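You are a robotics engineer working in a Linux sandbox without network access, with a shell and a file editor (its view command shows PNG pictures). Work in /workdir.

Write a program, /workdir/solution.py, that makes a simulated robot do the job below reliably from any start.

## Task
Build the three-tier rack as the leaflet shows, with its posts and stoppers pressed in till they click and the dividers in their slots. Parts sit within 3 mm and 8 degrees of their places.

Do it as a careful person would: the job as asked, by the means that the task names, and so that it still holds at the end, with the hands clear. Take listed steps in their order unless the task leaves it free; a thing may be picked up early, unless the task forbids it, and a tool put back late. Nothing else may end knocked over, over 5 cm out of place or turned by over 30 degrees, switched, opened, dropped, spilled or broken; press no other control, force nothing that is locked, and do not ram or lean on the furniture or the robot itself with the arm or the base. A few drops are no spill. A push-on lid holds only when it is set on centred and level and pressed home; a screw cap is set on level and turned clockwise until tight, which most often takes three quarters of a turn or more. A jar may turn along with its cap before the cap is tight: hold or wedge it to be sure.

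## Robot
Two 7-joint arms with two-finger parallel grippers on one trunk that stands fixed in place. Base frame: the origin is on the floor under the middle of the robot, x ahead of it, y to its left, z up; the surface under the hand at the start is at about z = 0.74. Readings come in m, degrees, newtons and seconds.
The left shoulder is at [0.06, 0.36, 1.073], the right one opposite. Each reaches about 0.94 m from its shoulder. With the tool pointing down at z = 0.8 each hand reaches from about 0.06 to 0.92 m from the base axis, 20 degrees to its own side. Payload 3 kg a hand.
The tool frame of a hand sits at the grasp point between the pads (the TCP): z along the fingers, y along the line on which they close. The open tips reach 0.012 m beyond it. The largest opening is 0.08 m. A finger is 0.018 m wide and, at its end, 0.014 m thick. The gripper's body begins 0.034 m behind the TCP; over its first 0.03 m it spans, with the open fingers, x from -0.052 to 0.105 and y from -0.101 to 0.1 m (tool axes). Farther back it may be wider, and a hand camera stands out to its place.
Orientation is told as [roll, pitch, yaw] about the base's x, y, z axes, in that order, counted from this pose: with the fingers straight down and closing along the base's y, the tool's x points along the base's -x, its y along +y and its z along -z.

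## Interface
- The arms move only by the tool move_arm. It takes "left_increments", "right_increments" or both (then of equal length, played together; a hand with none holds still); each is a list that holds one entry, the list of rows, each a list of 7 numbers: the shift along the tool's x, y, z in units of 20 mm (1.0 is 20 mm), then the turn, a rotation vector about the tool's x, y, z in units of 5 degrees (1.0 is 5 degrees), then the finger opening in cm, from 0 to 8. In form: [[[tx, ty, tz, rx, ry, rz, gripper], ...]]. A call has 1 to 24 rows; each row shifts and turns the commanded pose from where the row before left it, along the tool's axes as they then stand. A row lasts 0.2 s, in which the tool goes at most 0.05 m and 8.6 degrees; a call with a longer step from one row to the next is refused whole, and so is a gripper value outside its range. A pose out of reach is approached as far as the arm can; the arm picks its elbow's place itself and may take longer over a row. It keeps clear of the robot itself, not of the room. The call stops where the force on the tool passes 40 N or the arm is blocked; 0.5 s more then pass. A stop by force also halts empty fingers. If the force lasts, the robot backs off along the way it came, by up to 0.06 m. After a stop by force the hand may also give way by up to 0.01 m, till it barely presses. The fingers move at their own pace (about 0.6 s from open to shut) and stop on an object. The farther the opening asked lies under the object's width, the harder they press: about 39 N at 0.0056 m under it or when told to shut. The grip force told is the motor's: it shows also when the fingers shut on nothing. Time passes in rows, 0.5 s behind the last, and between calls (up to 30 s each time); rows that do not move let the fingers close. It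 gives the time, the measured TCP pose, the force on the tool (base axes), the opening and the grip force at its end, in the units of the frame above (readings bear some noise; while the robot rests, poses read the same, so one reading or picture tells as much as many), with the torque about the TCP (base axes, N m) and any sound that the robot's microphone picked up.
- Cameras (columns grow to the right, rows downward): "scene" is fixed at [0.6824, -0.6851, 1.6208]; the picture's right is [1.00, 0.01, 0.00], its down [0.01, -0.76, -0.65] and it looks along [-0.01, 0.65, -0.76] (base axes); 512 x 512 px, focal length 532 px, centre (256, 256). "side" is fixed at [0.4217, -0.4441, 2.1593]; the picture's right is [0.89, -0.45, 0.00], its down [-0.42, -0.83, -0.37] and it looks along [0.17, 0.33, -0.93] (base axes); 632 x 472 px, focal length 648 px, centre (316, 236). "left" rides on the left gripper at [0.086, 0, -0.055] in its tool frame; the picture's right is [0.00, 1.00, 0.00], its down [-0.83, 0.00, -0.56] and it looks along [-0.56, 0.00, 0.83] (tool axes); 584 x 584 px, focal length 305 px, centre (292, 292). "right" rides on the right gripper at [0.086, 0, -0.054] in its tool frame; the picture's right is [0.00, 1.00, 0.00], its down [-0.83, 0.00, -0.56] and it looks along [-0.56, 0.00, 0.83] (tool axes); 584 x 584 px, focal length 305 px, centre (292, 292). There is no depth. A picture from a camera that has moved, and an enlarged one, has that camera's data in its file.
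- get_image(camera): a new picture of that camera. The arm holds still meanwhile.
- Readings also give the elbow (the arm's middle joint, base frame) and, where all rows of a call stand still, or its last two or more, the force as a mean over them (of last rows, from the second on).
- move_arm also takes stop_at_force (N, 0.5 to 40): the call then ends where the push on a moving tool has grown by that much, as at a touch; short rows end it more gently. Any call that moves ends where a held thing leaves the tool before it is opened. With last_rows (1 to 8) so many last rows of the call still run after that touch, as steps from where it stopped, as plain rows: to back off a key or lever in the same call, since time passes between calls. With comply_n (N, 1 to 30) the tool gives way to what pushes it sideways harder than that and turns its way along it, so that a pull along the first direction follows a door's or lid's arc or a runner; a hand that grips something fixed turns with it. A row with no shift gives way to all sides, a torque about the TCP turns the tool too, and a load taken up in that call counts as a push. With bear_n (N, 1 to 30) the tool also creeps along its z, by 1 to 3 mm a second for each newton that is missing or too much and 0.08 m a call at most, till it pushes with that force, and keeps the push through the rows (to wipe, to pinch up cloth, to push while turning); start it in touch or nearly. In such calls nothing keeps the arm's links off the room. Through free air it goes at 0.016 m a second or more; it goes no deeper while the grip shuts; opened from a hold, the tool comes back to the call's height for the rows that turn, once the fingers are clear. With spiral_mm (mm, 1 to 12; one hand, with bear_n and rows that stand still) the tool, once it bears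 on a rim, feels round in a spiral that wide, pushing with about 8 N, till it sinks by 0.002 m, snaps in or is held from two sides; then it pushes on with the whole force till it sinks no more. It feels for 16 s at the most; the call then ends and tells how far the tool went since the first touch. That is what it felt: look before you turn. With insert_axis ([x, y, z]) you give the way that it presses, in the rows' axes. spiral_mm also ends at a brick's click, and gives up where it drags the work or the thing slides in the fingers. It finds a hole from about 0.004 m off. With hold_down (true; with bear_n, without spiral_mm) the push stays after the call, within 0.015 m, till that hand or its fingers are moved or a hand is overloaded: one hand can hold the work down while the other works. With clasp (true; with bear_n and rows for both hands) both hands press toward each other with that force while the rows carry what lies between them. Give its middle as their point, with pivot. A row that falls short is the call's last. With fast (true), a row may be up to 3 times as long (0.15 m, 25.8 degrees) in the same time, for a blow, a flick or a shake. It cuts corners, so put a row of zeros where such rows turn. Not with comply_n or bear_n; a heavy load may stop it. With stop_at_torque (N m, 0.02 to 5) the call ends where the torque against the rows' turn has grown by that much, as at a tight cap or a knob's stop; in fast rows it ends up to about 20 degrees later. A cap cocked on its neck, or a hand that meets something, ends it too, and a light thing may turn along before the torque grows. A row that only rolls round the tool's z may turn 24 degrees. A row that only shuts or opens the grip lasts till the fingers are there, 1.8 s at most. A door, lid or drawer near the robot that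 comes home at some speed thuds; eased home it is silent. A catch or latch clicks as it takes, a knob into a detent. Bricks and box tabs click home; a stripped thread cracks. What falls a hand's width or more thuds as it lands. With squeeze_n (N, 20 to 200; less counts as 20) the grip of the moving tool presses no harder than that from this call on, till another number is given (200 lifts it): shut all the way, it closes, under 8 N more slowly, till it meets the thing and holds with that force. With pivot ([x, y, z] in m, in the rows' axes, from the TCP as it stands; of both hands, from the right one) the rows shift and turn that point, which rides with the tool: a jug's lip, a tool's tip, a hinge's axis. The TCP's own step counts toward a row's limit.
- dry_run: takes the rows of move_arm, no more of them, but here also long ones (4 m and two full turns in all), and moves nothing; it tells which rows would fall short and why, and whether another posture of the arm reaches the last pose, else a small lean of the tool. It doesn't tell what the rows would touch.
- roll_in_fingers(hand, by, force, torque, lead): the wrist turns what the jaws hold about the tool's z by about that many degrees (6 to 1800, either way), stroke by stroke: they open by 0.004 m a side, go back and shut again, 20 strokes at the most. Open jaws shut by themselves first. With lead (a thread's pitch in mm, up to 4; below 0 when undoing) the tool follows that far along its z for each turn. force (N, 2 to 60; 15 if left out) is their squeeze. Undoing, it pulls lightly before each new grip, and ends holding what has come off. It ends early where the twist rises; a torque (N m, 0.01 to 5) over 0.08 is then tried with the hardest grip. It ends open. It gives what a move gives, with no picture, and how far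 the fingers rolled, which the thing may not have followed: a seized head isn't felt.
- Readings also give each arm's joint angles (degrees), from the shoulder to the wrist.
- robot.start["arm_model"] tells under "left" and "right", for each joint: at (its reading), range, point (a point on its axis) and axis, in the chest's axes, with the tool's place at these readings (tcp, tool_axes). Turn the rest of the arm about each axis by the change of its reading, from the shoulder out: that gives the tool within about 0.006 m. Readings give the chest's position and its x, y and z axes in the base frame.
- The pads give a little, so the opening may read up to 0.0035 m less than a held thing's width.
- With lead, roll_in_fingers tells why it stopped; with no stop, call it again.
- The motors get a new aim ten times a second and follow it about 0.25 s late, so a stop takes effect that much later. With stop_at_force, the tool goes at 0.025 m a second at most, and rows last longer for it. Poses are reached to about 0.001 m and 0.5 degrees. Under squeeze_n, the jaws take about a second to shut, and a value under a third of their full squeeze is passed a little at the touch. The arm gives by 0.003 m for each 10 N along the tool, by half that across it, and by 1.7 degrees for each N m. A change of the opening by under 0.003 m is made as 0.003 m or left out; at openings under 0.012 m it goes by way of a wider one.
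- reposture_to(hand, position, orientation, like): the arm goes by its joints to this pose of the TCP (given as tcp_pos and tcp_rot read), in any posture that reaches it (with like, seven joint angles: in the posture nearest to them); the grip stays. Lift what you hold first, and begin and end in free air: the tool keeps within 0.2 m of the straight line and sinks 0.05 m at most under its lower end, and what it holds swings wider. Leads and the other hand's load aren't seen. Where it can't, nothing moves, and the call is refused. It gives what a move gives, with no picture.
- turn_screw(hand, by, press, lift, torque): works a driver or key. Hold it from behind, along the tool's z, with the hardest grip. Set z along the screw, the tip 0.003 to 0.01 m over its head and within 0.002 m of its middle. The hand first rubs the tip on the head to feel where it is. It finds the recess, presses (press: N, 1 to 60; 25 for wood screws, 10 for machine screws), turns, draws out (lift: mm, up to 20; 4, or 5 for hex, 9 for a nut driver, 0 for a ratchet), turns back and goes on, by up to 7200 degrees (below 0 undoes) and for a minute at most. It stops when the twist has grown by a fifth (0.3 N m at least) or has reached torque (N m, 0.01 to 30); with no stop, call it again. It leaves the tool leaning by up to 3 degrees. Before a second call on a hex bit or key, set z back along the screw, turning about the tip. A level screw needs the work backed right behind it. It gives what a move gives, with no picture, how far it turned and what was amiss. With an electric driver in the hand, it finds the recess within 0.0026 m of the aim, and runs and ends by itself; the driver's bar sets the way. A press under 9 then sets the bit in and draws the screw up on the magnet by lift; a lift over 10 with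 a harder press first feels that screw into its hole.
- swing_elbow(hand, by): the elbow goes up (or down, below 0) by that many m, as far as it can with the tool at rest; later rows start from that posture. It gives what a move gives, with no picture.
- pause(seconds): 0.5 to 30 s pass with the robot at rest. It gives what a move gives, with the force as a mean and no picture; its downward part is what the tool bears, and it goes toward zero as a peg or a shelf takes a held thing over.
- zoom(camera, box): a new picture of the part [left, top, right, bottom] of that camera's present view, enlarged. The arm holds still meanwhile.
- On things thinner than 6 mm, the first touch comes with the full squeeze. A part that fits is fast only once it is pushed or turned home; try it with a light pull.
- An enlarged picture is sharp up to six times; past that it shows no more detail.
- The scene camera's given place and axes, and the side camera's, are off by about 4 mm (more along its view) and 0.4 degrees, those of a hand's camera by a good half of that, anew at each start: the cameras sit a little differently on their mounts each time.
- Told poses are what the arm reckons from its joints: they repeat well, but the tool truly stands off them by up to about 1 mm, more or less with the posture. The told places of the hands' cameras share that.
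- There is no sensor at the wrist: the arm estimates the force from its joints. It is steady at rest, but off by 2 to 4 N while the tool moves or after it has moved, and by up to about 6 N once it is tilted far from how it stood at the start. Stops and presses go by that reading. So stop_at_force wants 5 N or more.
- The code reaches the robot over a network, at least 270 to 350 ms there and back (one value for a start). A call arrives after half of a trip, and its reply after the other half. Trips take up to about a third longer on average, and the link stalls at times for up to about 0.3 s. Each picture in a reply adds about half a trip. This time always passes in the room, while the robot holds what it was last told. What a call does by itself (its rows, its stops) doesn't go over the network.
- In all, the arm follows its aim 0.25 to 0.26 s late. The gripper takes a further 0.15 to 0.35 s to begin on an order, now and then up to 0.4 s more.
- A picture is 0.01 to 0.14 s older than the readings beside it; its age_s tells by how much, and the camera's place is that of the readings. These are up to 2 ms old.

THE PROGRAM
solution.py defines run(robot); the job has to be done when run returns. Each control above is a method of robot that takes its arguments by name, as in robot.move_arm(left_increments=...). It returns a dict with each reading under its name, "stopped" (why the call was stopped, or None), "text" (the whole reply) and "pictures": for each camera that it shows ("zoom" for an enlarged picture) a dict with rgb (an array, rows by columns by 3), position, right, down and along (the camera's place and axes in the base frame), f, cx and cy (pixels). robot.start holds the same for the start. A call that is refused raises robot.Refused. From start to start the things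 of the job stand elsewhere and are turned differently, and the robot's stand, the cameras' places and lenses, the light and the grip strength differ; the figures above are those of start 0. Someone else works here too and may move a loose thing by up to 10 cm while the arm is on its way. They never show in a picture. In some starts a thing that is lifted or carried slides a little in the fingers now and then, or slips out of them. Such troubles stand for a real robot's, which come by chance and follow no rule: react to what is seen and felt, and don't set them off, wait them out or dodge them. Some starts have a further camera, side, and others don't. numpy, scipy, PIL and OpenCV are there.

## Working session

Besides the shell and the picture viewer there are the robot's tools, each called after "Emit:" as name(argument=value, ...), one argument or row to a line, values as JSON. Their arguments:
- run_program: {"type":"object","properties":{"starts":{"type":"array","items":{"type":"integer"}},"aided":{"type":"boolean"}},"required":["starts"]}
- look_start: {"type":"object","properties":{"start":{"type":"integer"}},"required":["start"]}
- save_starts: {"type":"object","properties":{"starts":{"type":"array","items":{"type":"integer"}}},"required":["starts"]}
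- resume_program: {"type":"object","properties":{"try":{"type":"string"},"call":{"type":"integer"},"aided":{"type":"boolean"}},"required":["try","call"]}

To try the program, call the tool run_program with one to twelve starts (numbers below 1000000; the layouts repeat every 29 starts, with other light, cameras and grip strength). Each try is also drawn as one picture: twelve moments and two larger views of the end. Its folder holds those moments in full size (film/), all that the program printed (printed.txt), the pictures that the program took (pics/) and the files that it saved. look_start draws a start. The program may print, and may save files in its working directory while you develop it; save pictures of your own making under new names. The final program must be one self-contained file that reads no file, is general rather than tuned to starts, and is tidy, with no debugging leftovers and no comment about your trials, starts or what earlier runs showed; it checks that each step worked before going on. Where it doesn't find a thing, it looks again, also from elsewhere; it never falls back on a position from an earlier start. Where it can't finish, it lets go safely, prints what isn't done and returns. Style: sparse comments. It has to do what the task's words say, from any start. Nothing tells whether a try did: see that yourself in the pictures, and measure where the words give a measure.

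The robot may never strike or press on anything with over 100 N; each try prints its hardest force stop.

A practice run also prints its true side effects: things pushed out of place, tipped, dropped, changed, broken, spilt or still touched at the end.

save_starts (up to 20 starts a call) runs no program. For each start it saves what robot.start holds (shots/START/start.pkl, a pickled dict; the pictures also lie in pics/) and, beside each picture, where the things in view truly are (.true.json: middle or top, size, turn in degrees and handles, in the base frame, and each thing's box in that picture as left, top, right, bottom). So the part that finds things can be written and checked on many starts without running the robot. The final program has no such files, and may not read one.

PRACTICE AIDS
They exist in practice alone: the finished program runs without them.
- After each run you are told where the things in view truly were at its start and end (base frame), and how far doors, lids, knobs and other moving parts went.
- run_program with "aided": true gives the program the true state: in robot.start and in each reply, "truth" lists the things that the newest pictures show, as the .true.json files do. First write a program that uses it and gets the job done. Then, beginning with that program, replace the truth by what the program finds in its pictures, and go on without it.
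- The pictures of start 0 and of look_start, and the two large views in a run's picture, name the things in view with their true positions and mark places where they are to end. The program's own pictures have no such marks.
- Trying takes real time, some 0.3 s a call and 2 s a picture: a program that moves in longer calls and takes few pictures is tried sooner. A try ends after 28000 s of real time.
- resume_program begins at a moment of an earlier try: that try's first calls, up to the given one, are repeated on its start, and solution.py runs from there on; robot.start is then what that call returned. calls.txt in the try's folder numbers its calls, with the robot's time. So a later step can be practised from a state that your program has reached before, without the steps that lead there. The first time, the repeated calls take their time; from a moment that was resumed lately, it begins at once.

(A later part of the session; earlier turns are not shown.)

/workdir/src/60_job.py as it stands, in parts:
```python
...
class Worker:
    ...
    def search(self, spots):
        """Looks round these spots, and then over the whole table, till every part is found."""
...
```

```bash
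cd /workdir && cat src/30_bench.py
```

```text
CELL = 0.002
CORNER = np.array([0.34, -0.76])
CELLS = (400, 740)
FLOOR = CORNER + CELL * np.moveaxis(np.indices(CELLS), 0, -1)
FIXTURES = [block((-34, 285), (-390, 390), (-9, 0)), block((-21, 21), (-105, 105), (0, 15.5)),
            block((-21, 76), (178, 375), (0, 15.5)), block((-32, 106), (-366, -170), (0, 12.5))]
POST_HOLES = [(x, y) for x in (0.0, 0.055) for y in (0.199, 0.251, 0.303, 0.355)]
DIVIDER_HOLES = [(0.037, y) for y in (-0.190, -0.242, -0.294, -0.346)]
STOPPER_HOLES = [(0.0, y) for y in (-0.084, -0.028, 0.028, 0.084)]
COUNTS = {'tray': 3, 'post': 8, 'divider': 4, 'stopper': 4}
RADIUS = {'post': 0.009, 'stopper': 0.011}
SKINS = {kind: np.vstack([solid.cloud(0.0013) for solid in solids]) for kind, solids in SHAPES.items()}
LEAFLET = Solid([(up * 0.5 + back, across, up * 0.866) for up in (0, 0.297) for across in (-0.21, 0.21)
                 for back in (0, 0.004)])


def cell_of(points):
    index = np.rint((points[..., :2] - CORNER) / CELL).astype(int)
    return np.clip(index[..., 0], 0, CELLS[0] - 1), np.clip(index[..., 1], 0, CELLS[1] - 1)


def disc(radius):
    size = 2 * int(round(radius / CELL)) + 1
    return cv2.getStructuringElement(cv2.MORPH_ELLIPSE, (size, size))


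def chart(shots, colour, heights, hidden=()):
    """A map from above of where the colour shows at all of these heights."""
    total, count = np.zeros(CELLS), np.full(CELLS, 1e-3)
    for shot in shots:
        blind = shot.cover(shot.hands + [(thing.pose, thing.solids) for thing in hidden], 3)
        value, weight = 1.0, 1.0
        for height in heights:
            pixels, depth = shot.project(np.dstack([FLOOR, np.full(CELLS, height)]))
            pixels = np.clip(pixels, -10, 3000)
            value = np.minimum(value, sample(shot.likeness(colour), pixels))
            weight = weight * (shot.within(pixels) & (depth > 0.04) & (sample(blind, pixels) == 0))
        above = max(shot.pose[2, 3] - heights[0], 0.01)
        weight = weight * above / (above ** 2 + ((FLOOR - shot.pose[:2, 3]) ** 2).sum(-1))
        total += weight * value
        count += weight
    return (total / count).astype(np.float32)


def peaks(image, length, width, margin, turns, count, least):
    """The places (x, y, yaw) where a rectangle of this size stands out on a chart."""
    reach = int((np.hypot(length, width) / 2 + 2 * margin) / CELL) + 1
    x, y = (np.indices((2 * reach + 1,) * 2) - reach) * CELL
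    best, angle, shapes = np.full(CELLS, -1.0), np.zeros(CELLS, int), []
    for k in range(turns):
        cos, sin = np.cos(np.pi * k / turns), np.sin(np.pi * k / turns)
        gap = np.maximum(np.abs(x * cos + y * sin) - length / 2, np.abs(y * cos - x * sin) - width / 2)
        inside, ring = gap <= 1e-6, (gap > 0.4 * margin) & (gap <= 1.4 * margin)
        score = cv2.filter2D(image, -1, (inside / inside.sum() - ring / ring.sum()).astype(np.float32))
        angle[score > best], best = k, np.maximum(best, score)
        shapes.append(gap <= min(width / 2 + 0.006, 0.012) + 0.004)
    best = np.pad(best, reach, constant_values=-1)
    found = []
    while len(found) < count and best.max() > least:
        i, j = np.array(np.unravel_index(best.argmax(), best.shape)) - reach
        found.append((*FLOOR[i, j], 180 * angle[i, j] / turns))
        best[i:i + 2 * reach + 1, j:j + 2 * reach + 1][shapes[angle[i, j]]] = -1
    return found


def level_trays(shots, colour, height):
    image = cv2.morphologyEx(chart(shots, colour, (height + 0.005, height + 0.036)), cv2.MORPH_CLOSE, disc(0.006))
    return [Thing('tray', colour, flat(x, y, height, yaw))
            for x, y, yaw in peaks(image, 0.186, 0.126, 0.012, 45, 1, 0.25)]


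def centred(kind, colour, middle, turn):
    thing = Thing(kind, colour, pose(turn=turn))
    thing.pose[:3, 3] = middle - thing.middle
    return thing


def moved(thing, shift):
    return Thing(thing.kind, thing.colour, pose(shift) @ thing.pose)


def lying(kind, middle, bearing, tipped=90):
    """A post or stopper on its side, with its lower peg pointing to the bearing."""
    return centred(kind, 'white', middle, spin(UP * bearing * DEG) @ spin([0, -tipped * DEG, 0]))


def readings(kind, colour, clump):
    """The ways in which a part could lie to make up a clump of points."""
    middle = (clump.min(0) + clump.max(0) + 2 * clump.mean(0)) / 4
    long = np.linalg.svd(clump - middle, full_matrices=False)[2][0]
    if kind == 'stopper':
        return [lying(kind, middle, bearing) for bearing in range(0, 360, 45)] + [lying(kind, middle, 0, 0)]
    if kind == 'post':
        low = clump[clump[:, 2] < clump[:, 2].min() + 2 * RADIUS[kind]]
        level = heading(np.linalg.svd((low - low.mean(0))[:, :2], full_matrices=False)[2][0])
        return ([lying(kind, middle, heading(-axis), np.arccos(axis[2]) / DEG) for axis in (long, -long, UP)]
                + [lying(kind, low.mean(0), level + turn) for turn in (0, 180)])
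    upright = flat(0, 0, 0, heading(long))[:3, :3]
    return [centred(kind, colour, middle, upright @ spin([tipped * DEG, 0, 0]))
            for tipped in ((0,) if kind == 'tray' else (0, 90))]


def shadowed(shots, scene, thing):
    """A tray or a divider, moved till its silhouettes cover the most of its colour and the least of any other."""
    half = np.array([0.098, 0.068, 0.02] if thing.kind == 'tray' else [0.06, 0.002, 0.02])
    corners = np.array(list(itertools.product((-1, 1), repeat=3))) * half
    first, second = np.array([(k, k | bit) for k in range(8) for bit in (1, 2, 4) if not k & bit]).T
    known, views = [(part.pose, part.solids) for part in scene if part.colour == thing.colour], []
    for shot in shots:
        pixel, depth = shot.project(thing.middle)
        if shot.within(pixel) and 0.1 < depth < 0.5:
            blind = shot.cover(shot.hands + known, 2)
            shown = cv2.morphologyEx(shot.likeness(thing.colour), cv2.MORPH_CLOSE, np.ones((7, 7), np.uint8))
            views.append((shot, np.cumsum(((2 * shown - 1) * (1 - blind))[::5], axis=1) * depth ** 2))
    random, mean, scatter = np.random.default_rng(0), np.zeros(6), np.diag(spread(15, 25) ** 2)
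    for _ in range(25):
        twists = random.multivariate_normal(mean, scatter, 200)
        points = corners @ (spin(twists[:, 3:]) @ thing.pose[:3, :3]).transpose(0, 2, 1) + twists[:, None, :3]
        score = np.zeros(len(twists))
        for shot, sums in views[-6:]:
            x, y = np.moveaxis(shot.project(points + thing.middle)[0][:, :, None], -1, 0)
            rows = np.arange(len(sums))
            part = (5 * rows + 0.5 - y[:, first]) / (y[:, second] - y[:, first] + 1e-9)
            cuts, inside = x[:, first] + part * (x[:, second] - x[:, first]), np.abs(part - 0.5) <= 0.5
            left, right = (np.clip(ends, 0, sums.shape[1] - 1).astype(int) for ends in (
                np.where(inside, cuts, np.inf).min(1), np.where(inside, cuts, -np.inf).max(1)))
            score += ((sums[rows, right] - sums[rows, left]) * inside.any(1)).sum(1)
        best = twists[np.argsort(-score)[:25]]
        mean, scatter = best.mean(0), 0.3 * scatter + 0.7 * (best - mean).T @ (best - mean) / len(best)
    turn = spin(mean[3:]) @ thing.pose[:3, :3]
    return centred(thing.kind, thing.colour, thing.middle + mean[:3], turn if turn[2, 2] > 0 else turn * (-1, 1, -1))


def levelled(divider, floor):
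    """A fallen divider laid flat, if it is nearly so and the floor under it is even."""
    under = floor[cell_of(apply(divider.pose, divider.solids[0].cloud(0.006)))]
    if between(divider.pose[:3, 1] * np.sign(divider.pose[2, 1]), UP) > 10 or np.ptp(under) > MM:
        return divider
    long = square(divider.pose[:3, 0], UP)
    middle = np.append(divider.middle[:2], under.max() + 1.9 * MM)
    return centred('divider', 'yellow', middle, np.column_stack([long, UP, np.cross(long, UP)]))


def resting(thing, shift=8.0, rise=0.3, tilt=0.05):
    """How a thing that stands or lies somewhere may differ from its supposed pose."""
    if thing.kind not in RADIUS:
        return Loose([thing], pose(thing.middle), spread((shift, shift, rise), (tilt, tilt, shift)))
    if thing.upright:
        return Loose([thing], pose(thing.pose[:3, 3]), spread((shift, shift, rise), (tilt, tilt, 0)))
    frame = flat(*thing.middle, heading(thing.pose[:3, 2]))
    return Loose([thing], frame, spread((shift, shift, rise), (0, 10 * tilt, 4 * shift)))


class Bench:
    """What is known of the things on the table."""

    def __init__(self):
        self.things = []
        self.kit = self.leaflet = None
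        self.bare = np.zeros(CELLS, np.uint8)
        self.doubts = []

    @property
    def scene(self):
        return self.things + [thing for thing in (self.kit, self.leaflet) if thing]

    def loose(self, *kinds):
        return [thing for thing in self.things if thing.kind in kinds and thing.tray is None]

    def tray(self, colour):
        return next((thing for thing in self.things if thing.kind == 'tray' and thing.colour == colour), None)

    def load(self, tray):
        return [thing for thing in self.things if thing.tray is tray]

    def from_rack(self, thing):
        x, y, _ = np.abs(apply(inverse(self.tray(TRAYS[0]).pose), thing.middle))
        return np.linalg.norm(np.maximum(np.subtract((x, y), SOCKETS[-1]), 0))

    def in_front(self, point):
        """Whether no holder stands between a point and the table's near edge."""
        return apply(inverse(self.kit.pose), point)[0] < 0.115

    def heights(self, things):
        top = np.full(CELLS, TABLE, np.float32)
        if self.leaflet:
            back, across = np.moveaxis((FLOOR - self.leaflet.pose[:2, 3]) @ self.leaflet.pose[:2, :2], -1, 0)
            top += np.clip(1.75 * back, 0, 0.265) * (np.abs(across) < 0.215)
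        things, parts = things + [self.kit] * bool(self.kit), np.zeros_like(top)
        tilted = [thing for thing in things if thing.kind != 'stopper' and np.abs(thing.pose[2, :3]).max() < 0.995]
        for thing in tilted:
            skin = apply(thing.pose, SKINS[thing.kind])
            np.maximum.at(top, cell_of(skin), skin[:, 2])
        pieces = [apply(thing.pose, solid.points) for thing in things if thing not in tilted for solid in thing.solids]
        for corners in sorted(pieces, key=lambda corners: corners[:, 2].max()):
            outline = cv2.convexHull(np.rint((corners[:, 1::-1] - CORNER[::-1]) / CELL * 8).astype(np.int32))
            cv2.fillConvexPoly(parts, outline, float(corners[:, 2].max()), shift=3)
        return np.maximum(top, parts)

    def ground(self, x, y):
        if self.kit is None:
            return BOARD
        local = apply(inverse(self.kit.pose), (x, y, BOARD))[:2]
        return max([TABLE] + [BOARD + solid.points[:, 2].max() for solid in FIXTURES
                              if (np.abs(local - solid.middle[:2]) < np.ptp(solid.points, axis=0)[:2] / 2).all()])

    def margin(self, stopper):
        """How far a stopper's centre of mass is from the nearest edge over which it could drop."""
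        centre = apply(stopper.pose, 0.0205 * UP)
        lower = self.heights([]) < centre[2] - RADIUS['stopper'] - 6 * MM
        lower |= (self.bare == 0) & (FLOOR[..., 0] < self.kit.pose[0, 3])
        return np.linalg.norm(FLOOR[lower] - centre[:2], axis=1).min()

    def best_of(self, shots, guesses, instead=None, **freedom):
        """Fits each guess and gives the best with its score."""
        results, scene = [], [thing for thing in self.scene if thing is not instead]
        for thing in guesses:
            near = sorted((shot for shot in shots if len(shot.outline(thing, scene + [thing])[0]) > 8),
                          key=lambda shot: np.linalg.norm(shot.pose[:3, 3] - thing.middle))[:5]
            seen, share = fit(near, scene + [thing], [resting(thing, **freedom)], (9, 5, 3, 2))[thing]
            results.append((thing, share * seen / (seen + 8)))
        return max(results, key=lambda result: result[1])

    def admit(self, shots, guesses, least, **freedom):
        thing, score = self.best_of(shots, guesses, **freedom)
        if score > least and not self.taken(*thing.middle[:2], thing.kind) and not self.buried(thing, []):
            self.things.append(thing)

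    def buried(self, thing, others):
        return thing.middle[2] < cv2.erode(self.heights(others), disc(0.004))[cell_of(thing.middle)] - 4 * MM

    def confirm(self, shots, thing):
        """Corrects the pose of a loose thing. Tells whether it is still there, or too hidden to say otherwise."""
        guesses, freedom = [Thing(thing.kind, thing.colour, thing.pose)], {}
        if thing.kind in RADIUS and not thing.upright:
            bearings = heading(-thing.pose[:3, 2]) + np.arange(0, 360, 60 if thing.kind == 'stopper' else 180)
            guesses += [lying(thing.kind, thing.middle, bearing, tipped) for bearing in bearings
                        for tipped in ((90, 73) if thing.kind == 'stopper' else (90,))]
            freedom = dict(rise=1, tilt=0.2)
        found, score = self.best_of(shots, guesses, thing, **freedom)
        note(f'   confirm {thing} {score:.2f} moved', mm(found.middle - thing.middle), 'lean', round(lean(found.pose)), 'turn', round(wrap(heading(found.pose[:3, 1]) - heading(thing.pose[:3, 1])), 1))  #D
        if score > 0.45:
            self.move(thing, found.pose)
        return score > 0.45 or sum(len(shot.outline(thing, self.scene)[0]) for shot in shots) < 30

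    def stack(self, thing):
        """A thing with all that it carries."""
        return [thing] + [upper for part in self.load(thing) for upper in self.stack(part)]

    def move(self, thing, frame):
        motion = frame @ inverse(thing.pose)
        for part in self.stack(thing):
            moved = motion @ part.pose
            part.pose = pose(moved[:3, 3], Rotation.from_matrix(moved[:3, :3]).as_matrix())

    def missing(self, kind):
        return COUNTS[kind] - sum(thing.kind == kind for thing in self.things)

    def find_trays(self, shots, least=0.5):
        for colour in TRAYS:
            if self.tray(colour) is None:
                for guess in level_trays(shots, colour, BOARD):
                    self.admit(shots, [guess], least)

    def top_tier(self):
        return [part for part in self.stack(self.tray(TRAYS[0])) if part.kind == 'tray'][-1]

    def move_rack(self, tier, frame):
        base = self.tray(TRAYS[0])
        self.move(base, frame @ inverse(tier.pose) @ base.pose)

    def find_rack(self, shots):
        """Follows the rack, by its top tier, to where it stands now."""
        base, tier = self.tray(TRAYS[0]), self.top_tier()
        former = tier.pose
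        for guess in level_trays(shots, tier.colour, former[2, 3]):
            yaw = heading(former[:3, 0])
            frame = flat(*guess.pose[:3, 3], yaw + wrap(heading(guess.pose[:3, 0]) - yaw, 180))
            self.move_rack(tier, frame)
            group = Loose(self.stack(base), frame, spread((8, 8, 0), (0, 0, 8)))
            seen, share = fit(shots, self.scene, [group], (9, 5, 3, 2))[tier]
            if seen < 100 or share < 0.45:
                self.move_rack(tier, former)
        note('   rack moved', twist(inverse(former) @ tier.pose))  #D

    def free_holes(self, kind):
        """The poses in which a part of this kind could stand in its holder."""
        level = 0.0 if kind == 'divider' else HOLDER - PEG - BOARD
        holes = {'post': POST_HOLES, 'divider': DIVIDER_HOLES, 'stopper': STOPPER_HOLES}.get(kind, [])
        return [frame for frame in (self.kit.pose @ flat(x, y, level) for x, y in holes)
                if not self.taken(*frame[:2, 3], kind)]

    def find_standing(self, shots):
        if self.missing('divider'):
            image = chart(shots, 'yellow', (HOLDER + 0.005, BOARD + 0.037))
            for x, y, yaw in peaks(image, 0.115, 0.003, 0.008, 60, 6, 0.25):
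                if self.missing('divider') and not self.taken(x, y, 'divider'):
                    self.admit(shots, [Thing('divider', 'yellow', flat(x, y, BOARD, yaw))], 0.4)
        if self.missing('post'):
            image = chart(shots, 'white', (0.79, 0.805, 0.82, 0.835))
            for x, y, _ in peaks(image, 0.01, 0.01, 0.01, 1, 14, 0.25):
                if self.missing('post') and not self.taken(x, y, 'post'):
                    self.admit(shots, [Thing('post', 'white', flat(x, y, HOLDER - PEG))], 0.45)

    def taken(self, x, y, kind):
        return any(np.linalg.norm(thing.middle[:2] - (x, y)) < 0.014 for thing in self.loose(kind))

    def find_kit(self):
        """Places the board, the holders and the strip by the posts and dividers that stand in them."""
        seen = [np.array([thing.middle[:2] for thing in self.loose(kind)]) for kind in ('post', 'divider')]
        if not all(len(points) for points in seen):
            return
        holes, points = np.array(POST_HOLES + DIVIDER_HOLES), np.vstack(seen)
        best = None
        for a, b in itertools.product(POST_HOLES, DIVIDER_HOLES):
            yaw = heading(seen[0][0] - seen[1][0]) - heading(np.subtract(a, b))
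            turn = spin(UP * yaw * DEG)[:2, :2]
            shift = seen[0][0] - turn @ a
            gaps = np.linalg.norm((holes @ turn.T + shift)[:, None] - points, axis=2).min(0)
            misfit = np.minimum(gaps, 0.02).sum()
            if best is None or misfit < best[0]:
                best = misfit, flat(*shift, BOARD, yaw)
        self.kit = Thing('tray', 'wood', best[1])
        self.kit.solids = FIXTURES

    def find_leaflet(self, shots):
        image = cv2.morphologyEx(chart(shots, 'white', (TABLE,), self.things), cv2.MORPH_CLOSE, disc(0.03))
        image[np.abs(FLOOR[..., 1] - self.kit.pose[1, 3]) > 0.38] = 0
        image[FLOOR[..., 0] < self.kit.pose[0, 3] + 0.25] = 0
        for x, y, yaw in sorted(peaks(image, 0.42, 0.04, 0.015, 60, 3, 0.1)):
            leaflet = Thing('tray', 'white', flat(x, y, TABLE, wrap(yaw - 90, 180)) @ pose((-0.022, 0, 0)))
            leaflet.solids = [LEAFLET]
            if fit(shots, self.scene + [leaflet], [resting(leaflet, 10)], (25, 12, 6, 3))[leaflet][1] > 0.2:
                self.leaflet = leaflet
                return

    def find_table(self, shots):
        seen = (chart(shots, 'wood', (TABLE,), self.things) > 0.5) | (np.abs(self.heights([]) - BOARD) < MM)
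        self.bare = cv2.morphologyEx(seen.astype(np.uint8), cv2.MORPH_CLOSE, disc(0.02))

    def find_stoppers(self, shots):
        if not self.missing('stopper'):
            return
        hidden = [thing for thing in self.scene if thing is not self.kit]
        image = np.max([chart(shots, 'white', (z,), hidden) for z in (0.752, 0.761, 0.773)], axis=0)
        local = (FLOOR - self.kit.pose[:2, 3]) @ self.kit.pose[:2, :2]
        near = (np.abs(local[..., 0] - 0.16) < 0.27) & (np.abs(local[..., 1]) < 0.45)
        spots = [(x, y) for x, y, _ in peaks(image, 0.016, 0.016, 0.012, 1, 30, 0.2) if near[cell_of(np.array([x, y]))]]
        for x, y in spots[:self.missing('stopper') + 3] * 2:
            if self.missing('stopper') and not self.taken(x, y, 'stopper'):
                levels = {self.ground(x + a, y + b) for a, b in itertools.product((-0.008, 0.008), repeat=2)}
                guesses = [lying('stopper', (x, y, level + RADIUS['stopper']), bearing)
                           for level in levels for bearing in range(0, 360, 60)]
                guesses += [Thing('stopper', 'white', hole) for hole in self.free_holes('stopper')
                            if np.linalg.norm(hole[:2, 3] - (x, y)) < 0.02]
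                self.admit(shots, guesses, 0.5, rise=3, tilt=1)
        self.doubts += [spot for spot in spots if not self.taken(*spot, 'stopper')][:3]

    def clumps(self, shots, colour):
        """Clumps of points close above the known surfaces that show this colour from all sides, the largest first."""
        top, floor = self.heights(self.things), FLOOR[::2, ::2]
        ceiling = cv2.dilate(top, np.ones((81, 81), np.uint8))[::2, ::2, None] + 0.05
        levels = np.arange(TABLE + CELL, ceiling.max(), 2 * CELL)
        local = (floor - self.kit.pose[:2, 3]) @ self.kit.pose[:2, :2]
        near = (np.abs(local[..., 0] - 0.13) < 0.27) & (np.abs(local[..., 1]) < 0.62)
        grid = near[..., None] & (levels > top[::2, ::2, None]) & (levels < ceiling)
        cells = np.argwhere(grid)
        points = np.column_stack([floor[cells[:, 0], cells[:, 1]], levels[cells[:, 2]]])
        votes = np.zeros((len(points), 5))
        for shot in shots:
            pixels, depth = shot.project(points)
            seen = np.flatnonzero(shot.within(pixels) & (depth > 0.05))
            column, row = pixels[seen].astype(int).T
            sight = points[seen] - shot.pose[:3, 3]
            counts = np.linalg.norm(sight, axis=1) < shot.free_range(self.scene, colour)[row // 3, column // 3]
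            alike = cv2.dilate(shot.likeness(colour), np.ones((3, 3), np.uint8))[row, column] > 0.4
            votes[seen] += counts[:, None] * np.column_stack([~alike, alike, alike[:, None] * unit(sight)])
            keep = votes[:, 0] <= len(shots) / 4
            cells, points, votes = cells[keep], points[keep], votes[keep]
        keep = (votes[:, 1] > 3.5 * votes[:, 0]) & (np.linalg.norm(votes[:, 2:], axis=1) < 0.98 * votes[:, 1])
        grid[:] = False
        grid[tuple(cells[keep].T)] = True
        labels = ndimage.label(ndimage.binary_dilation(grid))[0][tuple(cells[keep].T)]
        sizes = np.bincount(labels, minlength=1)
        return [points[keep][labels == k] for k in np.argsort(-sizes) if sizes[k] > 12]

    def find_missing(self, shots, spot):
        """Takes in new pictures of a spot, round which other things may have been knocked about too."""
        for thing in self.loose(*COUNTS):
            if np.linalg.norm(thing.middle[:2] - spot) < 0.15:
                if self.load(thing):
                    self.find_rack(shots[-3:])
                elif not self.confirm(shots[-3:], thing) and thing.kind != 'tray':
                    self.things.remove(thing)
        self.doubts = []
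        self.find_trays(shots)
        self.find_strays(shots)
        self.find_stoppers(shots)

    def find_strays(self, shots):
        """Looks for the missing parts in any place and attitude."""
        wanted = [('tray', colour) for colour in TRAYS if self.tray(colour) is None]
        wanted += [(kind, colour) for kind, colour in (('divider', 'yellow'), ('post', 'white'), ('stopper', 'white'))
                   if self.missing(kind)]
        for kind, colour in wanted:
            results = []
            for clump in self.clumps(shots, colour)[:1 if kind == 'tray' else 5]:
                guesses = readings(kind, colour, clump)
                guesses += [shadowed(shots, self.scene, guess) for guess in guesses if kind not in RADIUS]
                thing, _ = self.best_of(shots, guesses, rise=6, tilt=5)
                results.append(self.best_of(shots, [thing], rise=6, tilt=5))
                if kind == 'stopper' and thing.upright:
                    # On its head it looks the same but for the peg.
                    flipped = self.best_of(shots, [lying(kind, thing.middle, 0, 180)], rise=6, tilt=1)
                    results[-1] = flipped if flipped[1] > results[-1][1] - 0.08 else results[-1]
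                note('   stray', kind, len(clump), clump.mean(0), mm(np.ptp(clump, axis=0)), f'{results[-1][1]:.2f}', thing.middle, 'lean', round(lean(thing.pose)))  #D
            floor = cv2.erode(self.heights(self.things), disc(0.004))
            for thing, score in sorted(results, key=lambda result: -result[1]):
                if thing.upright and any(part.tray and part.kind == kind
                                         and np.linalg.norm(part.middle - thing.middle) < 0.03 for part in self.things):
                    continue
                if score < 0.5 or self.buried(thing, self.things):
                    self.doubts.append(thing.middle[:2])
                elif self.missing(kind) and not self.taken(*thing.middle[:2], kind):
                    self.things.append(levelled(thing, floor) if kind == 'divider' else thing)
```

```bash
cd /workdir && grep -H 'stray ' runs/03[0-9]_*/log.txt runs/04*/log.txt | python3 -c "
import sys,re
rows=[]
for l in sys.stdin:
    m=re.search(r'runs/(\S+)/log.txt:\s+stray (\w+) (\d+) \[(.*?)\] \[(.*?)\] ([\d.]+) \[(.*?)\] lean (\d+)',l)
    if m and float(m[6])>=.5 and m[2] in('stopper','post'): rows.append((m[2],float(m[6]),int(m[3]),m[1],m[5],m[7],m[8]))
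for r in sorted(rows): print(*r)
" | awk '$2<0.8' | cut -c1-150; grep -v '^      t' runs/041_start223/log.txt | grep -E 'found|TROUBLE|give room|STEP|work free' | tail -42 | cut -c1-170
```

```text
post 0.56 160 041_start223 104.0, 84.0, 52.0 0.7919 0.0492 0.7601 106
post 0.67 875 032_start150 48.0, 92.0, 88.0  0.6351 -0.1404  0.7602 95
post 0.68 31 037_start183 32.0, 8.0, 48.0 0.8364 0.0761 0.7739 4
post 0.78 250 032_start150 16.0, 56.0, 44.0  0.6324 -0.0965  0.7589 91
post 0.78 256 036_start150 16.0, 56.0, 40.0  0.6323 -0.0958  0.7596 91
post 0.79 22 032_start154 24.0, 4.0, 40.0 0.8404 0.0761 0.7562 2
post 0.79 33 032_start154 28.0, 4.0, 48.0 0.8394 0.0767 0.7591 179
stopper 0.5 14 041_start223 16.0, 20.0, 16.0 0.7922 0.0217 0.7564 2
stopper 0.5 19 032_start162 28.0, 24.0, 28.0  0.7654 -0.135   0.7775 134
stopper 0.5 19 040_start191 32.0, 12.0, 36.0 0.6368 0.0768 0.7816 153
stopper 0.5 31 040_start193 16.0, 12.0, 44.0 0.7314 0.1556 0.7569 1
stopper 0.54 37 040_start193 36.0, 24.0, 40.0  0.7507 -0.0804  0.7557 86
stopper 0.55 16 032_start162 24.0, 12.0, 24.0 0.6379 0.0777 0.7829 5
stopper 0.55 53 037_start178 24.0, 84.0, 44.0  0.8059 -0.1479  0.7821 13
stopper 0.56 38 041_start223 24.0, 24.0, 28.0 0.6914 0.1192 0.7559 2
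stopper 0.6 91 032_start156 44.0, 60.0, 72.0 0.857  0.0281 0.991  9
stopper 0.61 25 041_start223 68.0, 4.0, 8.0 0.7579 0.0503 0.7523 114
stopper 0.7 29 037_start189 24.0, 20.0, 36.0  0.7315 -0.2418  0.782  2
stopper 0.73 18 041_start203 8.0, 16.0, 68.0 0.7024 0.1122 0.7605 3
give room white stopper None
work free white stopper 61 [(-17.1, [-106.3, -28.5]), (-17.1, [-95.3, -55.0]), (-16.8, [-110.0, 0.0]), (-16.5, [-129.9, -75.0]), (-16.4, [-70.0, 0.0]), (-16.1, [-67.6, -1
STEP stopper teal [0.9289 0.026  0.9852]
give room white stopper None
work free white stopper 61 [(-17.1, [-106.3, -28.5]), (-17.1, [-95.3, -55.0]), (-16.8, [-110.0, 0.0]), (-16.5, [-129.9, -75.0]), (-16.4, [-70.0, 0.0]), (-16.1, [-67.6, -1
TROUBLE no stopper can be brought to its place 
give room white stopper None
work free white stopper 99 [(-17.5, [0.0, 150.0]), (-17.3, [38.8, 144.9]), (-17.3, [-95.3, 55.0]), (-17.2, [-106.3, 28.5]), (-17.1, [-106.3, -28.5]), (-17.0, [-95.3, -55.
STEP stopper teal [0.9287 0.0259 0.9851]
give room white stopper None
work free white stopper 99 [(-17.5, [0.0, 150.0]), (-17.3, [38.8, 144.9]), (-17.3, [-95.3, 55.0]), (-17.2, [-106.3, 28.5]), (-17.1, [-106.3, -28.5]), (-17.0, [-95.3, -55.
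TROUBLE no stopper can be brought to its place 
give room white stopper None
work free white stopper 99 [(-17.5, [0.0, 150.0]), (-17.3, [38.8, 144.9]), (-17.3, [-95.3, 55.0]), (-17.2, [-106.3, 28.5]), (-17.1, [-106.3, -28.5]), (-17.0, [-95.3, -55.
STEP stopper teal [0.9287 0.0259 0.9851]
give room white stopper None
work free white stopper 99 [(-17.5, [0.0, 150.0]), (-17.3, [38.8, 144.9]), (-17.3, [-95.3, 55.0]), (-17.2, [-106.3, 28.5]), (-17.1, [-106.3, -28.5]), (-17.0, [-95.3, -55.
TROUBLE no stopper can be brought to its place 
give room white stopper None
work free white stopper 99 [(-17.5, [0.0, 150.0]), (-17.3, [38.8, 144.9]), (-17.3, [-95.3, 55.0]), (-17.2, [-106.3, 28.5]), (-17.1, [-106.3, -28.5]), (-17.0, [-95.3, -55.
STEP stopper teal [0.9287 0.0259 0.9851]
give room white stopper None
work free white stopper 99 [(-17.5, [0.0, 150.0]), (-17.3, [38.8, 144.9]), (-17.3, [-95.3, 55.0]), (-17.2, [-106.3, 28.5]), (-17.1, [-106.3, -28.5]), (-17.0, [-95.3, -55.
TROUBLE no stopper can be brought to its place 
give room white stopper None
work free white stopper 99 [(-17.5, [0.0, 150.0]), (-17.3, [38.8, 144.9]), (-17.3, [-95.3, 55.0]), (-17.1, [-106.3, 28.5]), (-17.1, [-106.3, -28.5]), (-17.0, [-95.3, -55.
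STEP stopper teal [0.9287 0.026  0.9849]
give room white stopper None
work free white stopper 99 [(-17.5, [0.0, 150.0]), (-17.3, [38.8, 144.9]), (-17.3, [-95.3, 55.0]), (-17.1, [-106.3, 28.5]), (-17.1, [-106.3, -28.5]), (-17.0, [-95.3, -55.
TROUBLE no stopper can be brought to its place 
give room white stopper None
work free white stopper 99 [(-17.5, [0.0, 150.0]), (-17.3, [38.8, 144.9]), (-17.3, [-95.3, 55.0]), (-17.1, [-106.3, 28.5]), (-17.1, [-106.3, -28.5]), (-17.0, [-95.3, -55.
STEP stopper teal [0.9287 0.026  0.9849]
give room white stopper None
work free white stopper 99 [(-17.5, [0.0, 150.0]), (-17.3, [38.8, 144.9]), (-17.3, [-95.3, 55.0]), (-17.1, [-106.3, 28.5]), (-17.1, [-106.3, -28.5]), (-17.0, [-95.3, -55.
TROUBLE no stopper can be brought to its place 
give room white stopper None
work free white stopper 99 [(-17.5, [0.0, 150.0]), (-17.3, [38.8, 144.9]), (-17.3, [-95.3, 55.0]), (-17.1, [-106.3, 28.5]), (-17.1, [-106.3, -28.5]), (-17.0, [-95.3, -55.
STEP stopper teal [0.9287 0.026  0.9849]
give room white stopper None
work free white stopper 99 [(-17.5, [0.0, 150.0]), (-17.3, [38.8, 144.9]), (-17.3, [-95.3, 55.0]), (-17.1, [-106.3, 28.5]), (-17.1, [-106.3, -28.5]), (-17.0, [-95.3, -55.
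TROUBLE no stopper can be brought to its place 
```

```bash
cd /workdir && grep -H 'stray ' runs/03[0-9]_*/log.txt runs/04*/log.txt | python3 -c "
import sys,re
rows=[]
for l in sys.stdin:
    m=re.search(r'runs/(\S+)/log.txt:\s+stray (\w+) (\d+) \[(.*?)\] \[(.*?)\] ([\d.]+) \[(.*?)\] lean (\d+)',l)
    if m and float(m[6])>=.8 and m[2] in('stopper','post'): rows.append((int(m[3]),m[2],float(m[6]),m[1],m[5],m[7],m[8]))
print(len(rows))
for r in sorted(rows)[:16]: print(*r)
" | cut -c1-150; grep -v '^      t' runs/041_start223/log.txt | grep -E 'found|TROUBLE|give room white stopper \(' | cut -c1-170 | head -24; grep -B3 -A6 'stray stopper 18 ' runs/041_start203/log.txt | cut -c1-170;  grep -B3 -A6 'stray stopper 29 ' runs/037_start189/log.txt | cut -c1-170
```

```text
76
23 post 0.8 032_start154 20.0, 12.0, 32.0 0.8401 0.0764 0.7555 1
31 stopper 0.81 032_start162 12.0, 16.0, 36.0 0.7755 0.0718 0.7562 1
34 stopper 0.81 040_start191 8.0, 16.0, 44.0 0.7754 0.0716 0.7562 3
233 stopper 0.82 032_start156 28.0, 44.0, 48.0  0.7353 -0.1409  0.9745 88
239 stopper 0.81 032_start156 28.0, 32.0, 44.0  0.7349 -0.1368  0.9761 71
250 stopper 0.88 032_start156 20.0, 32.0, 40.0  0.7628 -0.1337  0.9746 88
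251 stopper 0.92 032_start154 36.0, 20.0, 40.0 0.6469 0.177  0.7615 72
252 stopper 0.83 032_start156 32.0, 24.0, 40.0  0.7541 -0.1231  0.9749 72
254 stopper 0.89 032_start156 24.0, 32.0, 40.0  0.7477 -0.1377  0.9745 88
272 stopper 0.92 041_start204 32.0, 32.0, 36.0  0.6976 -0.2117  0.7602 90
279 post 0.9 032_start162 20.0, 16.0, 44.0 0.6402 0.0757 0.9258 1
280 stopper 0.89 040_start198 24.0, 28.0, 48.0  0.5435 -0.1835  0.7604 35
281 stopper 0.91 032_start162 32.0, 28.0, 40.0  0.7775 -0.3626  0.7608 71
287 stopper 0.9 036_start150 36.0, 28.0, 40.0 0.6538 0.0774 0.7607 91
287 stopper 0.91 032_start152 28.0, 32.0, 40.0  0.7453 -0.1717  0.7607 72
291 stopper 0.9 040_start193 28.0, 36.0, 40.0  0.7718 -0.3021  0.7609 71
TROUBLE the white stopper slipped out 
   found white stopper [0.7877 0.2252 0.7603] lean 90
TROUBLE the yellow divider slipped out 
   found yellow divider [ 0.6968 -0.1313  0.7627] lean 94
TROUBLE the white post has slid down to its pin 
TROUBLE the white post slipped out 
   found white post [0.7359 0.2033 0.7583] lean 90
   found white stopper [0.7432 0.1272 0.7601] lean 89
   found white stopper [0.7579 0.0503 0.7523] lean 114
TROUBLE the white stopper slipped out 
   found white stopper [0.8188 0.1524 0.7614] lean 72
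give room white stopper (np.float64(11.6), 'left', np.float64(1.6), '(0.6917 0.1188 0.8207 90.0 0.0 75.0)', [100.0, 2.1, 0.0])
   found white stopper [0.7837 0.1452 0.7607] lean 72
give room white stopper (np.float64(10.9), 'right', np.float64(1.8), '(0.7926 -0.0756 0.8207 -100.0 0.0 75.0)', [2.1, -100.0, 0.0])
   found white stopper [0.8187 0.1524 0.7614] lean 72
   found white stopper [0.7959 0.0169 0.7555] lean 179
TROUBLE no stopper can be brought to its place 
TROUBLE no stopper can be brought to its place 
TROUBLE no stopper can be brought to its place 
TROUBLE no stopper can be brought to its place 
TROUBLE no stopper can be brought to its place 
TROUBLE no stopper can be brought to its place 
TROUBLE no stopper can be brought to its place 
TROUBLE no stopper can be brought to its place 
   stray stopper 102 [0.618  0.0939 0.9243] [12.0, 40.0, 56.0] 0.12 [0.6186 0.0937 0.927 ] lean 97
   stray stopper 29 [0.7741 0.1971 1.0281] [12.0, 16.0, 40.0] 0.04 [0.7839 0.1958 1.0239] lean 56
   stray stopper 19 [0.6638 0.072  0.922 ] [20.0, 32.0, 24.0] 0.36 [0.6677 0.0817 0.9229] lean 122
   stray stopper 18 [0.6893 0.1131 0.7729] [8.0, 16.0, 68.0] 0.73 [0.7024 0.1122 0.7605] lean 3
   picture v040_search
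   found white stopper [0.8316 0.3033 0.7588] lean 91
STEP stopper teal [ 0.8413 -0.0848  0.985 ]
pick white stopper at [0.8316 0.3033 0.7588] left cost 3.81 (0.8334 0.3074 0.7618 -113.8 0.0 0.0)
      t858 l (0.8333 0.3072 0.8070 -113.7 -0.2 -0.1) err [-0.1, -0.2, 0.2] [0.1, -0.2, -0.1] F [0.7, 1.2, 0.3] w 0.08 q [5, 62, -2, 60, 2, 58, -111]   
   confirm white stopper 0.88 moved [-0.1, -0.4, 1.4] lean 90 turn 0.5
   stray stopper 71 [ 0.8132 -0.2456  0.7802] [104.0, 12.0, 36.0] 0.19 [ 0.811  -0.26    0.7843] lean 124
   stray stopper 52 [ 0.8566 -0.1338  0.7717] [12.0, 20.0, 52.0] 0.27 [ 0.8558 -0.1212  0.7677] lean 71
   stray stopper 30 [ 0.9205 -0.4213  0.934 ] [16.0, 8.0, 20.0] 0.32 [ 0.9192 -0.4284  0.9362] lean 55
   stray stopper 29 [ 0.7284 -0.2408  0.7932] [24.0, 20.0, 36.0] 0.70 [ 0.7315 -0.2418  0.782 ] lean 2
   picture v001_search
   found white stopper [ 0.8528 -0.105   0.7574] lean 147
site 0.83 [] 0.83 [ 0.7425 -0.0753]
relay stopper 160 [2.2, 3.0, 3.1, 3.1, 3.1, 3.2, 3.4, 3.5] 18.1
pick white stopper at [ 0.8667 -0.0655  0.7601] right cost 18.12 (0.8653 -0.0624 0.7683 24.9 0.0 -22.0)
      t82 r (0.8411 -0.0855 0.8227 32.7 0.0 -15.0) err [0.8, -0.4, -0.8] [-0.1, -0.0, 0.1] F [-0.1, 0.0, 0.4] w 0.08 q [20, 65, -3, 57, 8, 44, -18]   
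```

```bash
cd /workdir && grep -c 'slid down to its pin' runs/0[34]*/log.txt | grep -v ':0' ; grep -h -E ' w 0\.0(07|08|09)[0-9]* ' runs/0[234]*/log.txt -l 2>/dev/null | head -0; for f in runs/02[5-9]*/log.txt runs/0[34]*/log.txt; do n=$(grep -c -E ' w 0\.00(8|9)[0-9]* ' $f); [ $n -gt 0 ] && echo $f $n $(grep -m1 -B1 -E ' w 0\.00(8|9)[0-9]* ' $f | cut -c1-60 | tr '\n' '|'); done
```

```text
runs/039_start177/log.txt:1
runs/041_start204/log.txt:1
runs/041_start223/log.txt:1
runs/032_start165/log.txt 8 t399 l (0.6416 0.3651 0.8200 -59.9 0.1 0.0) err [-0.2,| t401 l (0.6415 0.3653 0.8507 -59.9 0.0 0.0) err [-0.2,|
runs/037_start177/log.txt 15 aim (0.8384 -0.0338 0.9499 35.5 0.1 -30.0) 0.6| t569 r (0.8380 -0.0341 0.9846 35.4 -0.1 -30.5) err [-0|
runs/037_start178/log.txt 1 t465 r (0.5767 0.1463 0.8203 45.2 0.0 -12.0) err [-0.2| t466 r (0.5767 0.1463 0.8505 45.2 0.0 -12.0) err [-0.1|
runs/039_start177/log.txt 12 t564 r (0.6309 0.1764 0.8201 89.9 -0.1 -30.2) err [0.1| t565 r (0.6303 0.1762 0.8501 89.9 -0.1 -30.1) err [-0.|
runs/041_start204/log.txt 7 t692 l (0.7429 0.1646 0.8206 -45.0 -0.3 -0.0) err [-0.| t694 l (0.7432 0.1644 0.8505 -45.0 -0.2 -0.0) err [0.2|
runs/041_start223/log.txt 2 t476 l (0.6415 0.3620 0.8201 -75.2 0.0 0.0) err [-0.0,| t478 l (0.6415 0.3624 0.8504 -75.2 0.0 0.0) err [-0.0,|
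```

```bash
cd /workdir && for f in runs/032_start165 runs/037_start178 runs/041_start204 runs/039_start177; do echo == $f; grep -m1 -A14 -E ' w 0\.00(8|9)[0-9]* ' $f/log.txt | cut -c1-210; done
```

```text
== runs/032_start165
      t401 l (0.6415 0.3653 0.8507 -59.9 0.0 0.0) err [-0.2, 0.1, 0.5] [0.1, -0.0, 0.0] F [0.5, -1.1, 2.6] w 0.0088 q [-7, 25, 7, 120, -5, 35, -57]   
   aim (0.7052 0.1234 0.8439 -58.8 -0.0 0.0) 0.0
      t405 l (0.7049 0.1236 0.8776 -59.3 0.1 0.0) err [-0.4, 0.2, -0.3] [-0.5, 0.1, -0.0] F [0.0, -0.3, 3.4] w 0.0085 q [11, 38, 11, 94, -9, 49, -34]   
   watch 42 cost 3.18 (0.5826 -0.0888 0.9972 60.0 0.0 -26.0)
      t407 r (0.5826 -0.0883 0.9975 60.0 -0.2 -26.1) err [-0.0, 0.5, 0.3] [0.0, -0.2, -0.1] F [-0.1, -0.3, 0.0] w 0.0796 q [23, 5, 4, 130, 32, 26, -60]   
   inspect [('white post', 169, 0.62), ('lavender tray', 323, 0.9)] held [-1.6, -0.0, 13.6, -0.5, 9.9, -0.3] tier [-3.8, -0.9, 0.0, 0.0, -0.0, 1.0] drift [-0.1, -0.3, 0.2, -0.0, 0.1, 0.0] [0.4, -0.2, 0.7, -0.0,
   picture v019_insp_post
   inspect [('white post', 139, 0.17), ('lavender tray', 313, 0.89)] held [-6.8, 0.1, 2.7, -1.8, -9.7, 0.0] tier [-3.6, -0.4, 0.0, 0.0, 0.0, 1.0] drift [-0.6, -0.6, -0.1, 0.0, 0.1, 0.0] [0.8, -0.1, 0.5, -0.0, -
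   inspect [('white post', 164, 0.3), ('lavender tray', 292, 0.95)] held [-1.0, -0.1, 5.7, 0.5, 23.5, -0.0] tier [-3.7, -0.9, 0.0, 0.0, 0.0, 1.0] drift [0.1, -0.1, -0.0, 0.1, 0.1, 0.0] [0.3, -0.1, 0.8, -0.0, -0
      t410 l (0.7027 0.1217 0.8911 -58.1 -0.5 -9.9) err [0.1, -0.0, 0.1] [0.1, 0.0, -0.0] F [-0.3, -0.1, 1.4] w 0.0085 q [6, 34, 15, 102, -3, 38, -38]   
   inspect [('white post', 198, 0.72), ('lavender tray', 313, 0.95)] held [1.7, 0.0, 10.1, -0.3, 5.3, -1.2] tier [-2.4, -0.7, 0.0, 0.0, -0.0, 0.4] drift [-0.2, -0.0, 0.0, -0.0, 0.1, 0.0] [0.3, -0.5, 0.5, -0.1, 
   picture v020_insp_post
      t413 l (0.7024 0.1197 0.9011 -59.0 -0.2 -15.2) err [0.1, -0.1, -0.1] [0.1, 0.3, -0.0] F [-0.1, -1.3, 1.4] w 0.0085 q [2, 32, 18, 105, 1, 33, -43]   
   inspect [('white post', 218, 0.95), ('lavender tray', 322, 0.96)] held [1.6, -0.0, 6.4, -0.3, 0.0, -1.1] tier [-0.1, -0.1, 0.0, 0.0, 0.0, -0.0] drift [-0.0, 0.1, 0.3, 0.0, 0.1, 0.0] [0.2, -0.5, 0.6, -0.1, -0
   picture v021_insp_post
== runs/037_start178
      t466 r (0.5767 0.1463 0.8505 45.2 0.0 -12.0) err [-0.1, -0.2, 0.2] [0.1, 0.0, -0.0] F [1.5, -0.4, -4.2] w 0.0088 q [47, 41, -2, 95, 3, 32, -3]   
   aim (0.8053 -0.1481 0.8445 46.0 0.0 -12.0) 0.1
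      t469 r (0.7470 -0.0733 0.8828 45.8 0.2 -12.0) err [-58.3, 74.7, 4.3] [-0.2, 0.2, -0.0] F [2.1, -1.1, 0.4] w 0.0 q [22, 42, 0, 88, 8, 39, -29]  stopped in row 11 (right hand): the held thing left the tool;
TROUBLE the white post slipped out 
      t471 r (0.7469 -0.0732 0.8828 45.8 0.1 -12.0) err [-0.1, 0.1, 0.0] [-0.0, -0.1, 0.0] F [0.6, 1.2, -1.0] w 0.032 q [22, 42, 0, 88, 7, 39, -29]   
      t473 r (0.7467 -0.0731 0.9229 45.8 0.1 -12.0) err [-0.3, 0.2, 0.1] [-0.0, -0.1, 0.0] F [0.2, 0.5, -0.1] w 0.032 q [22, 38, 0, 88, 7, 43, -28]   
search [ 0.7473 -0.0729] {'tray': 0, 'post': 1, 'divider': 0, 'stopper': 0}
      t476 r (0.6832 -0.0729 0.9403 0.0 0.1 -15.0) err [0.8, -0.0, 0.3] [0.0, 0.1, -0.0] F [0.2, -0.4, -2.4] w 0.0799 q [40, 27, -16, 106, 1, 34, 26]   
      t477 r (0.6826 -0.0727 0.9400 -0.2 -0.2 -15.0) err [-0.1, 0.2, -0.1] [-0.2, -0.2, -0.0] F [1.2, -0.9, 0.6] w 0.0799 q [25, 26, 0, 106, -12, 34, 34] elbow  
      t482 r (0.7475 -0.0874 0.9482 89.9 0.2 0.0) err [0.2, 0.4, -0.3] [-0.1, 0.2, 0.0] F [0.3, -1.0, -1.8] w 0.0799 q [8, 43, 19, 75, -14, 64, -61]   
      t484 r (0.7476 -0.0878 0.9487 89.8 0.2 -0.2) err [0.2, -0.1, 0.3] [-0.2, 0.1, -0.2] F [1.3, 1.2, -0.7] w 0.0799 q [21, 42, 1, 75, -1, 64, -68] elbow  
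      t488 r (0.6790 -0.0600 0.9394 170.0 0.0 24.9) err [-0.5, 0.9, -0.6] [0.0, 0.0, -0.1] F [0.0, -0.2, -0.8] w 0.0799 q [22, 26, 5, 109, -35, 30, -115]   
   rack moved [-4.6, -7.8, -0.0, -0.0, -0.1, -2.2]
   stray post 1582 [ 0.7526 -0.0667  0.779 ] [136.0, 140.0, 88.0] 0.90 [ 0.7569 -0.0634  0.7618] lean 90
   stray post 682 [0.8867 0.2109 0.8436] [80.0, 80.0, 80.0] 0.31 [0.8902 0.2189 0.837 ] lean 115
== runs/041_start204
      t694 l (0.7432 0.1644 0.8505 -45.0 -0.2 -0.0) err [0.2, -0.1, 0.0] [0.0, -0.0, -0.0] F [0.6, -0.5, 0.0] w 0.0084 q [22, 44, -7, 87, 7, 50, -33]   
TROUBLE the white post has slid down to its pin 
      t695 l (0.7430 0.1641 0.8754 -45.0 -0.2 -0.0) err [-0.1, -0.4, -0.1] [0.0, -0.0, -0.0] F [-0.5, -0.1, -1.1] w 0.0084 q [22, 42, -7, 87, 6, 52, -33]   
STEP post pink [0.7396 0.0732 0.88  ]
   aim (0.7394 0.0735 0.9710 -45.7 -0.0 0.0) 0.2
      t698 l (0.7397 0.0733 1.0047 -45.5 -0.2 -0.1) err [0.3, -0.2, -0.3] [0.2, -0.2, -0.1] F [-1.2, -0.3, 0.0] w 0.0084 q [27, 39, -6, 72, 4, 70, -24]   
   watch 62 cost 2.34 (0.6401 -0.0989 1.0288 60.0 0.0 -36.0)
      t700 r (0.6401 -0.0985 1.0292 59.8 -0.1 -36.1) err [-0.0, 0.4, 0.4] [-0.2, -0.1, -0.1] F [2.3, -0.5, -0.2] w 0.0796 q [14, 9, 9, 122, 47, 27, -76]   
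   inspect [('white post', 205, 0.99), ('pink tray', 360, 0.91)] held [-0.5, -0.2, 6.9, -0.1, 0.1, -0.1] tier [-0.4, -0.2, 0.0, 0.0, -0.0, -0.0] drift [0.1, -0.2, 0.5, -0.1, 0.0, 0.0] [-0.0, 0.3, 1.2, 0.0, -0.1
   picture v036_insp_post
      t702 l (0.7393 0.0735 1.0112 -46.0 -0.2 0.0) err [-0.2, -0.1, -0.7] [-0.2, -0.0, 0.0] F [-0.5, 1.2, 0.5] w 0.0084 q [27, 38, -6, 72, 4, 70, -25]   
   inspect [('white post', 192, 0.97), ('pink tray', 362, 0.9)] held [-0.3, -0.2, -0.5, 0.1, -0.1, 0.0] tier [-0.2, 0.0, 0.0, 0.0, -0.0, 0.0] drift [-0.1, -0.1, 0.8, -0.1, 0.0, 0.0] [-0.0, 0.2, 1.4, 0.0, -0.1, 
   picture v037_insp_post
      t705 l (0.7396 0.0737 0.9967 -46.0 -0.2 0.0) err [0.2, -0.0, 0.3] [-0.2, -0.1, -0.0] F [0.9, 0.5, 0.3] w 0.0084 q [27, 39, -5, 73, 4, 69, -25]   
      t708 l (0.7399 0.0737 0.9790 -45.5 0.3 0.1) err [0.5, -0.0, 6.6] [0.3, 0.4, 0.1] F [-0.2, 1.2, 0.5] w 0.0084 q [28, 40, -8, 74, 5, 67, -25] {'stop_at_force': 7} stopped in row 10 (left hand): the force on
== runs/039_start177
      t565 r (0.6303 0.1762 0.8501 89.9 -0.1 -30.1) err [-0.5, -0.0, -0.1] [-0.0, -0.1, -0.1] F [0.5, 0.9, 0.7] w 0.0084 q [38, 50, 4, 81, 37, 34, -78]   
TROUBLE the white post has slid down to its pin 
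      t567 r (0.6306 0.1758 0.8788 90.0 0.0 -30.1) err [-0.0, -0.4, 0.3] [0.0, 0.0, -0.0] F [0.3, 0.0, -0.1] w 0.0084 q [38, 47, 3, 82, 36, 36, -77]   
STEP post pink [ 0.8381 -0.034   0.8808]
   aim (0.8381 -0.0340 0.9747 35.5 0.1 -30.0) 0.6
      t570 r (0.8387 -0.0339 1.0095 35.6 0.0 -30.2) err [0.6, 0.2, 0.8] [0.1, -0.1, -0.2] F [-1.0, -0.9, -0.3] w 0.0082 q [35, 48, -20, 68, 32, 39, -30]   
      t572 r (0.8381 -0.0338 1.0093 35.5 0.1 -30.2) err [-0.2, 0.2, 0.3] [-0.1, 0.0, -0.1] F [-0.9, -1.0, 0.9] w 0.0082 q [21, 46, 1, 70, 10, 36, -20] elbow  
   watch 173 cost 2.45 (0.7855 0.1565 1.0297 -75.0 0.0 -36.0)
      t576 l (0.7855 0.1565 1.0299 -75.0 0.2 -36.0) err [0.0, 0.0, 0.2] [0.0, 0.2, -0.0] F [-0.8, 0.2, 0.5] w 0.0798 q [-11, 35, 27, 87, 23, 48, -79]   
      t578 l (0.7856 0.1567 1.0301 -74.9 -0.3 -36.0) err [0.1, 0.2, 0.3] [0.1, -0.4, -0.0] F [-1.3, -1.7, -0.2] w 0.0798 q [5, 32, 6, 85, 38, 53, -86] elbow  
   inspect [('white post', 222, 0.9), ('pink tray', 289, 0.94)] held [-8.9, 0.2, 5.8, -0.1, 6.8, 0.3] tier [0.3, -0.3, -0.0, -0.0, -0.0, 0.2] drift [0.1, 0.1, -1.3, 0.0, 0.0, 0.0] [-0.1, 0.0, 1.2, -0.0, -0.0, -
   picture v002_insp_post
      t580 r (0.8292 -0.0393 1.0078 35.8 0.0 -36.5) err [-0.4, 0.6, -0.2] [-0.1, 0.1, 0.3] F [-0.3, -0.2, 0.4] w 0.0082 q [19, 42, 4, 80, 14, 24, -25]   
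   inspect [('white post', 224, 0.92), ('pink tray', 289, 0.93)] held [-1.2, 0.0, 0.4, 0.0, 0.2, -0.1] tier [0.9, -0.4, -0.0, -0.0, -0.0, 0.0] drift [0.6, 0.5, -0.7, 0.0, 0.1, 0.0] [0.5, -0.4, 0.9, -0.1, -0.0, 
   picture v003_insp_post
```

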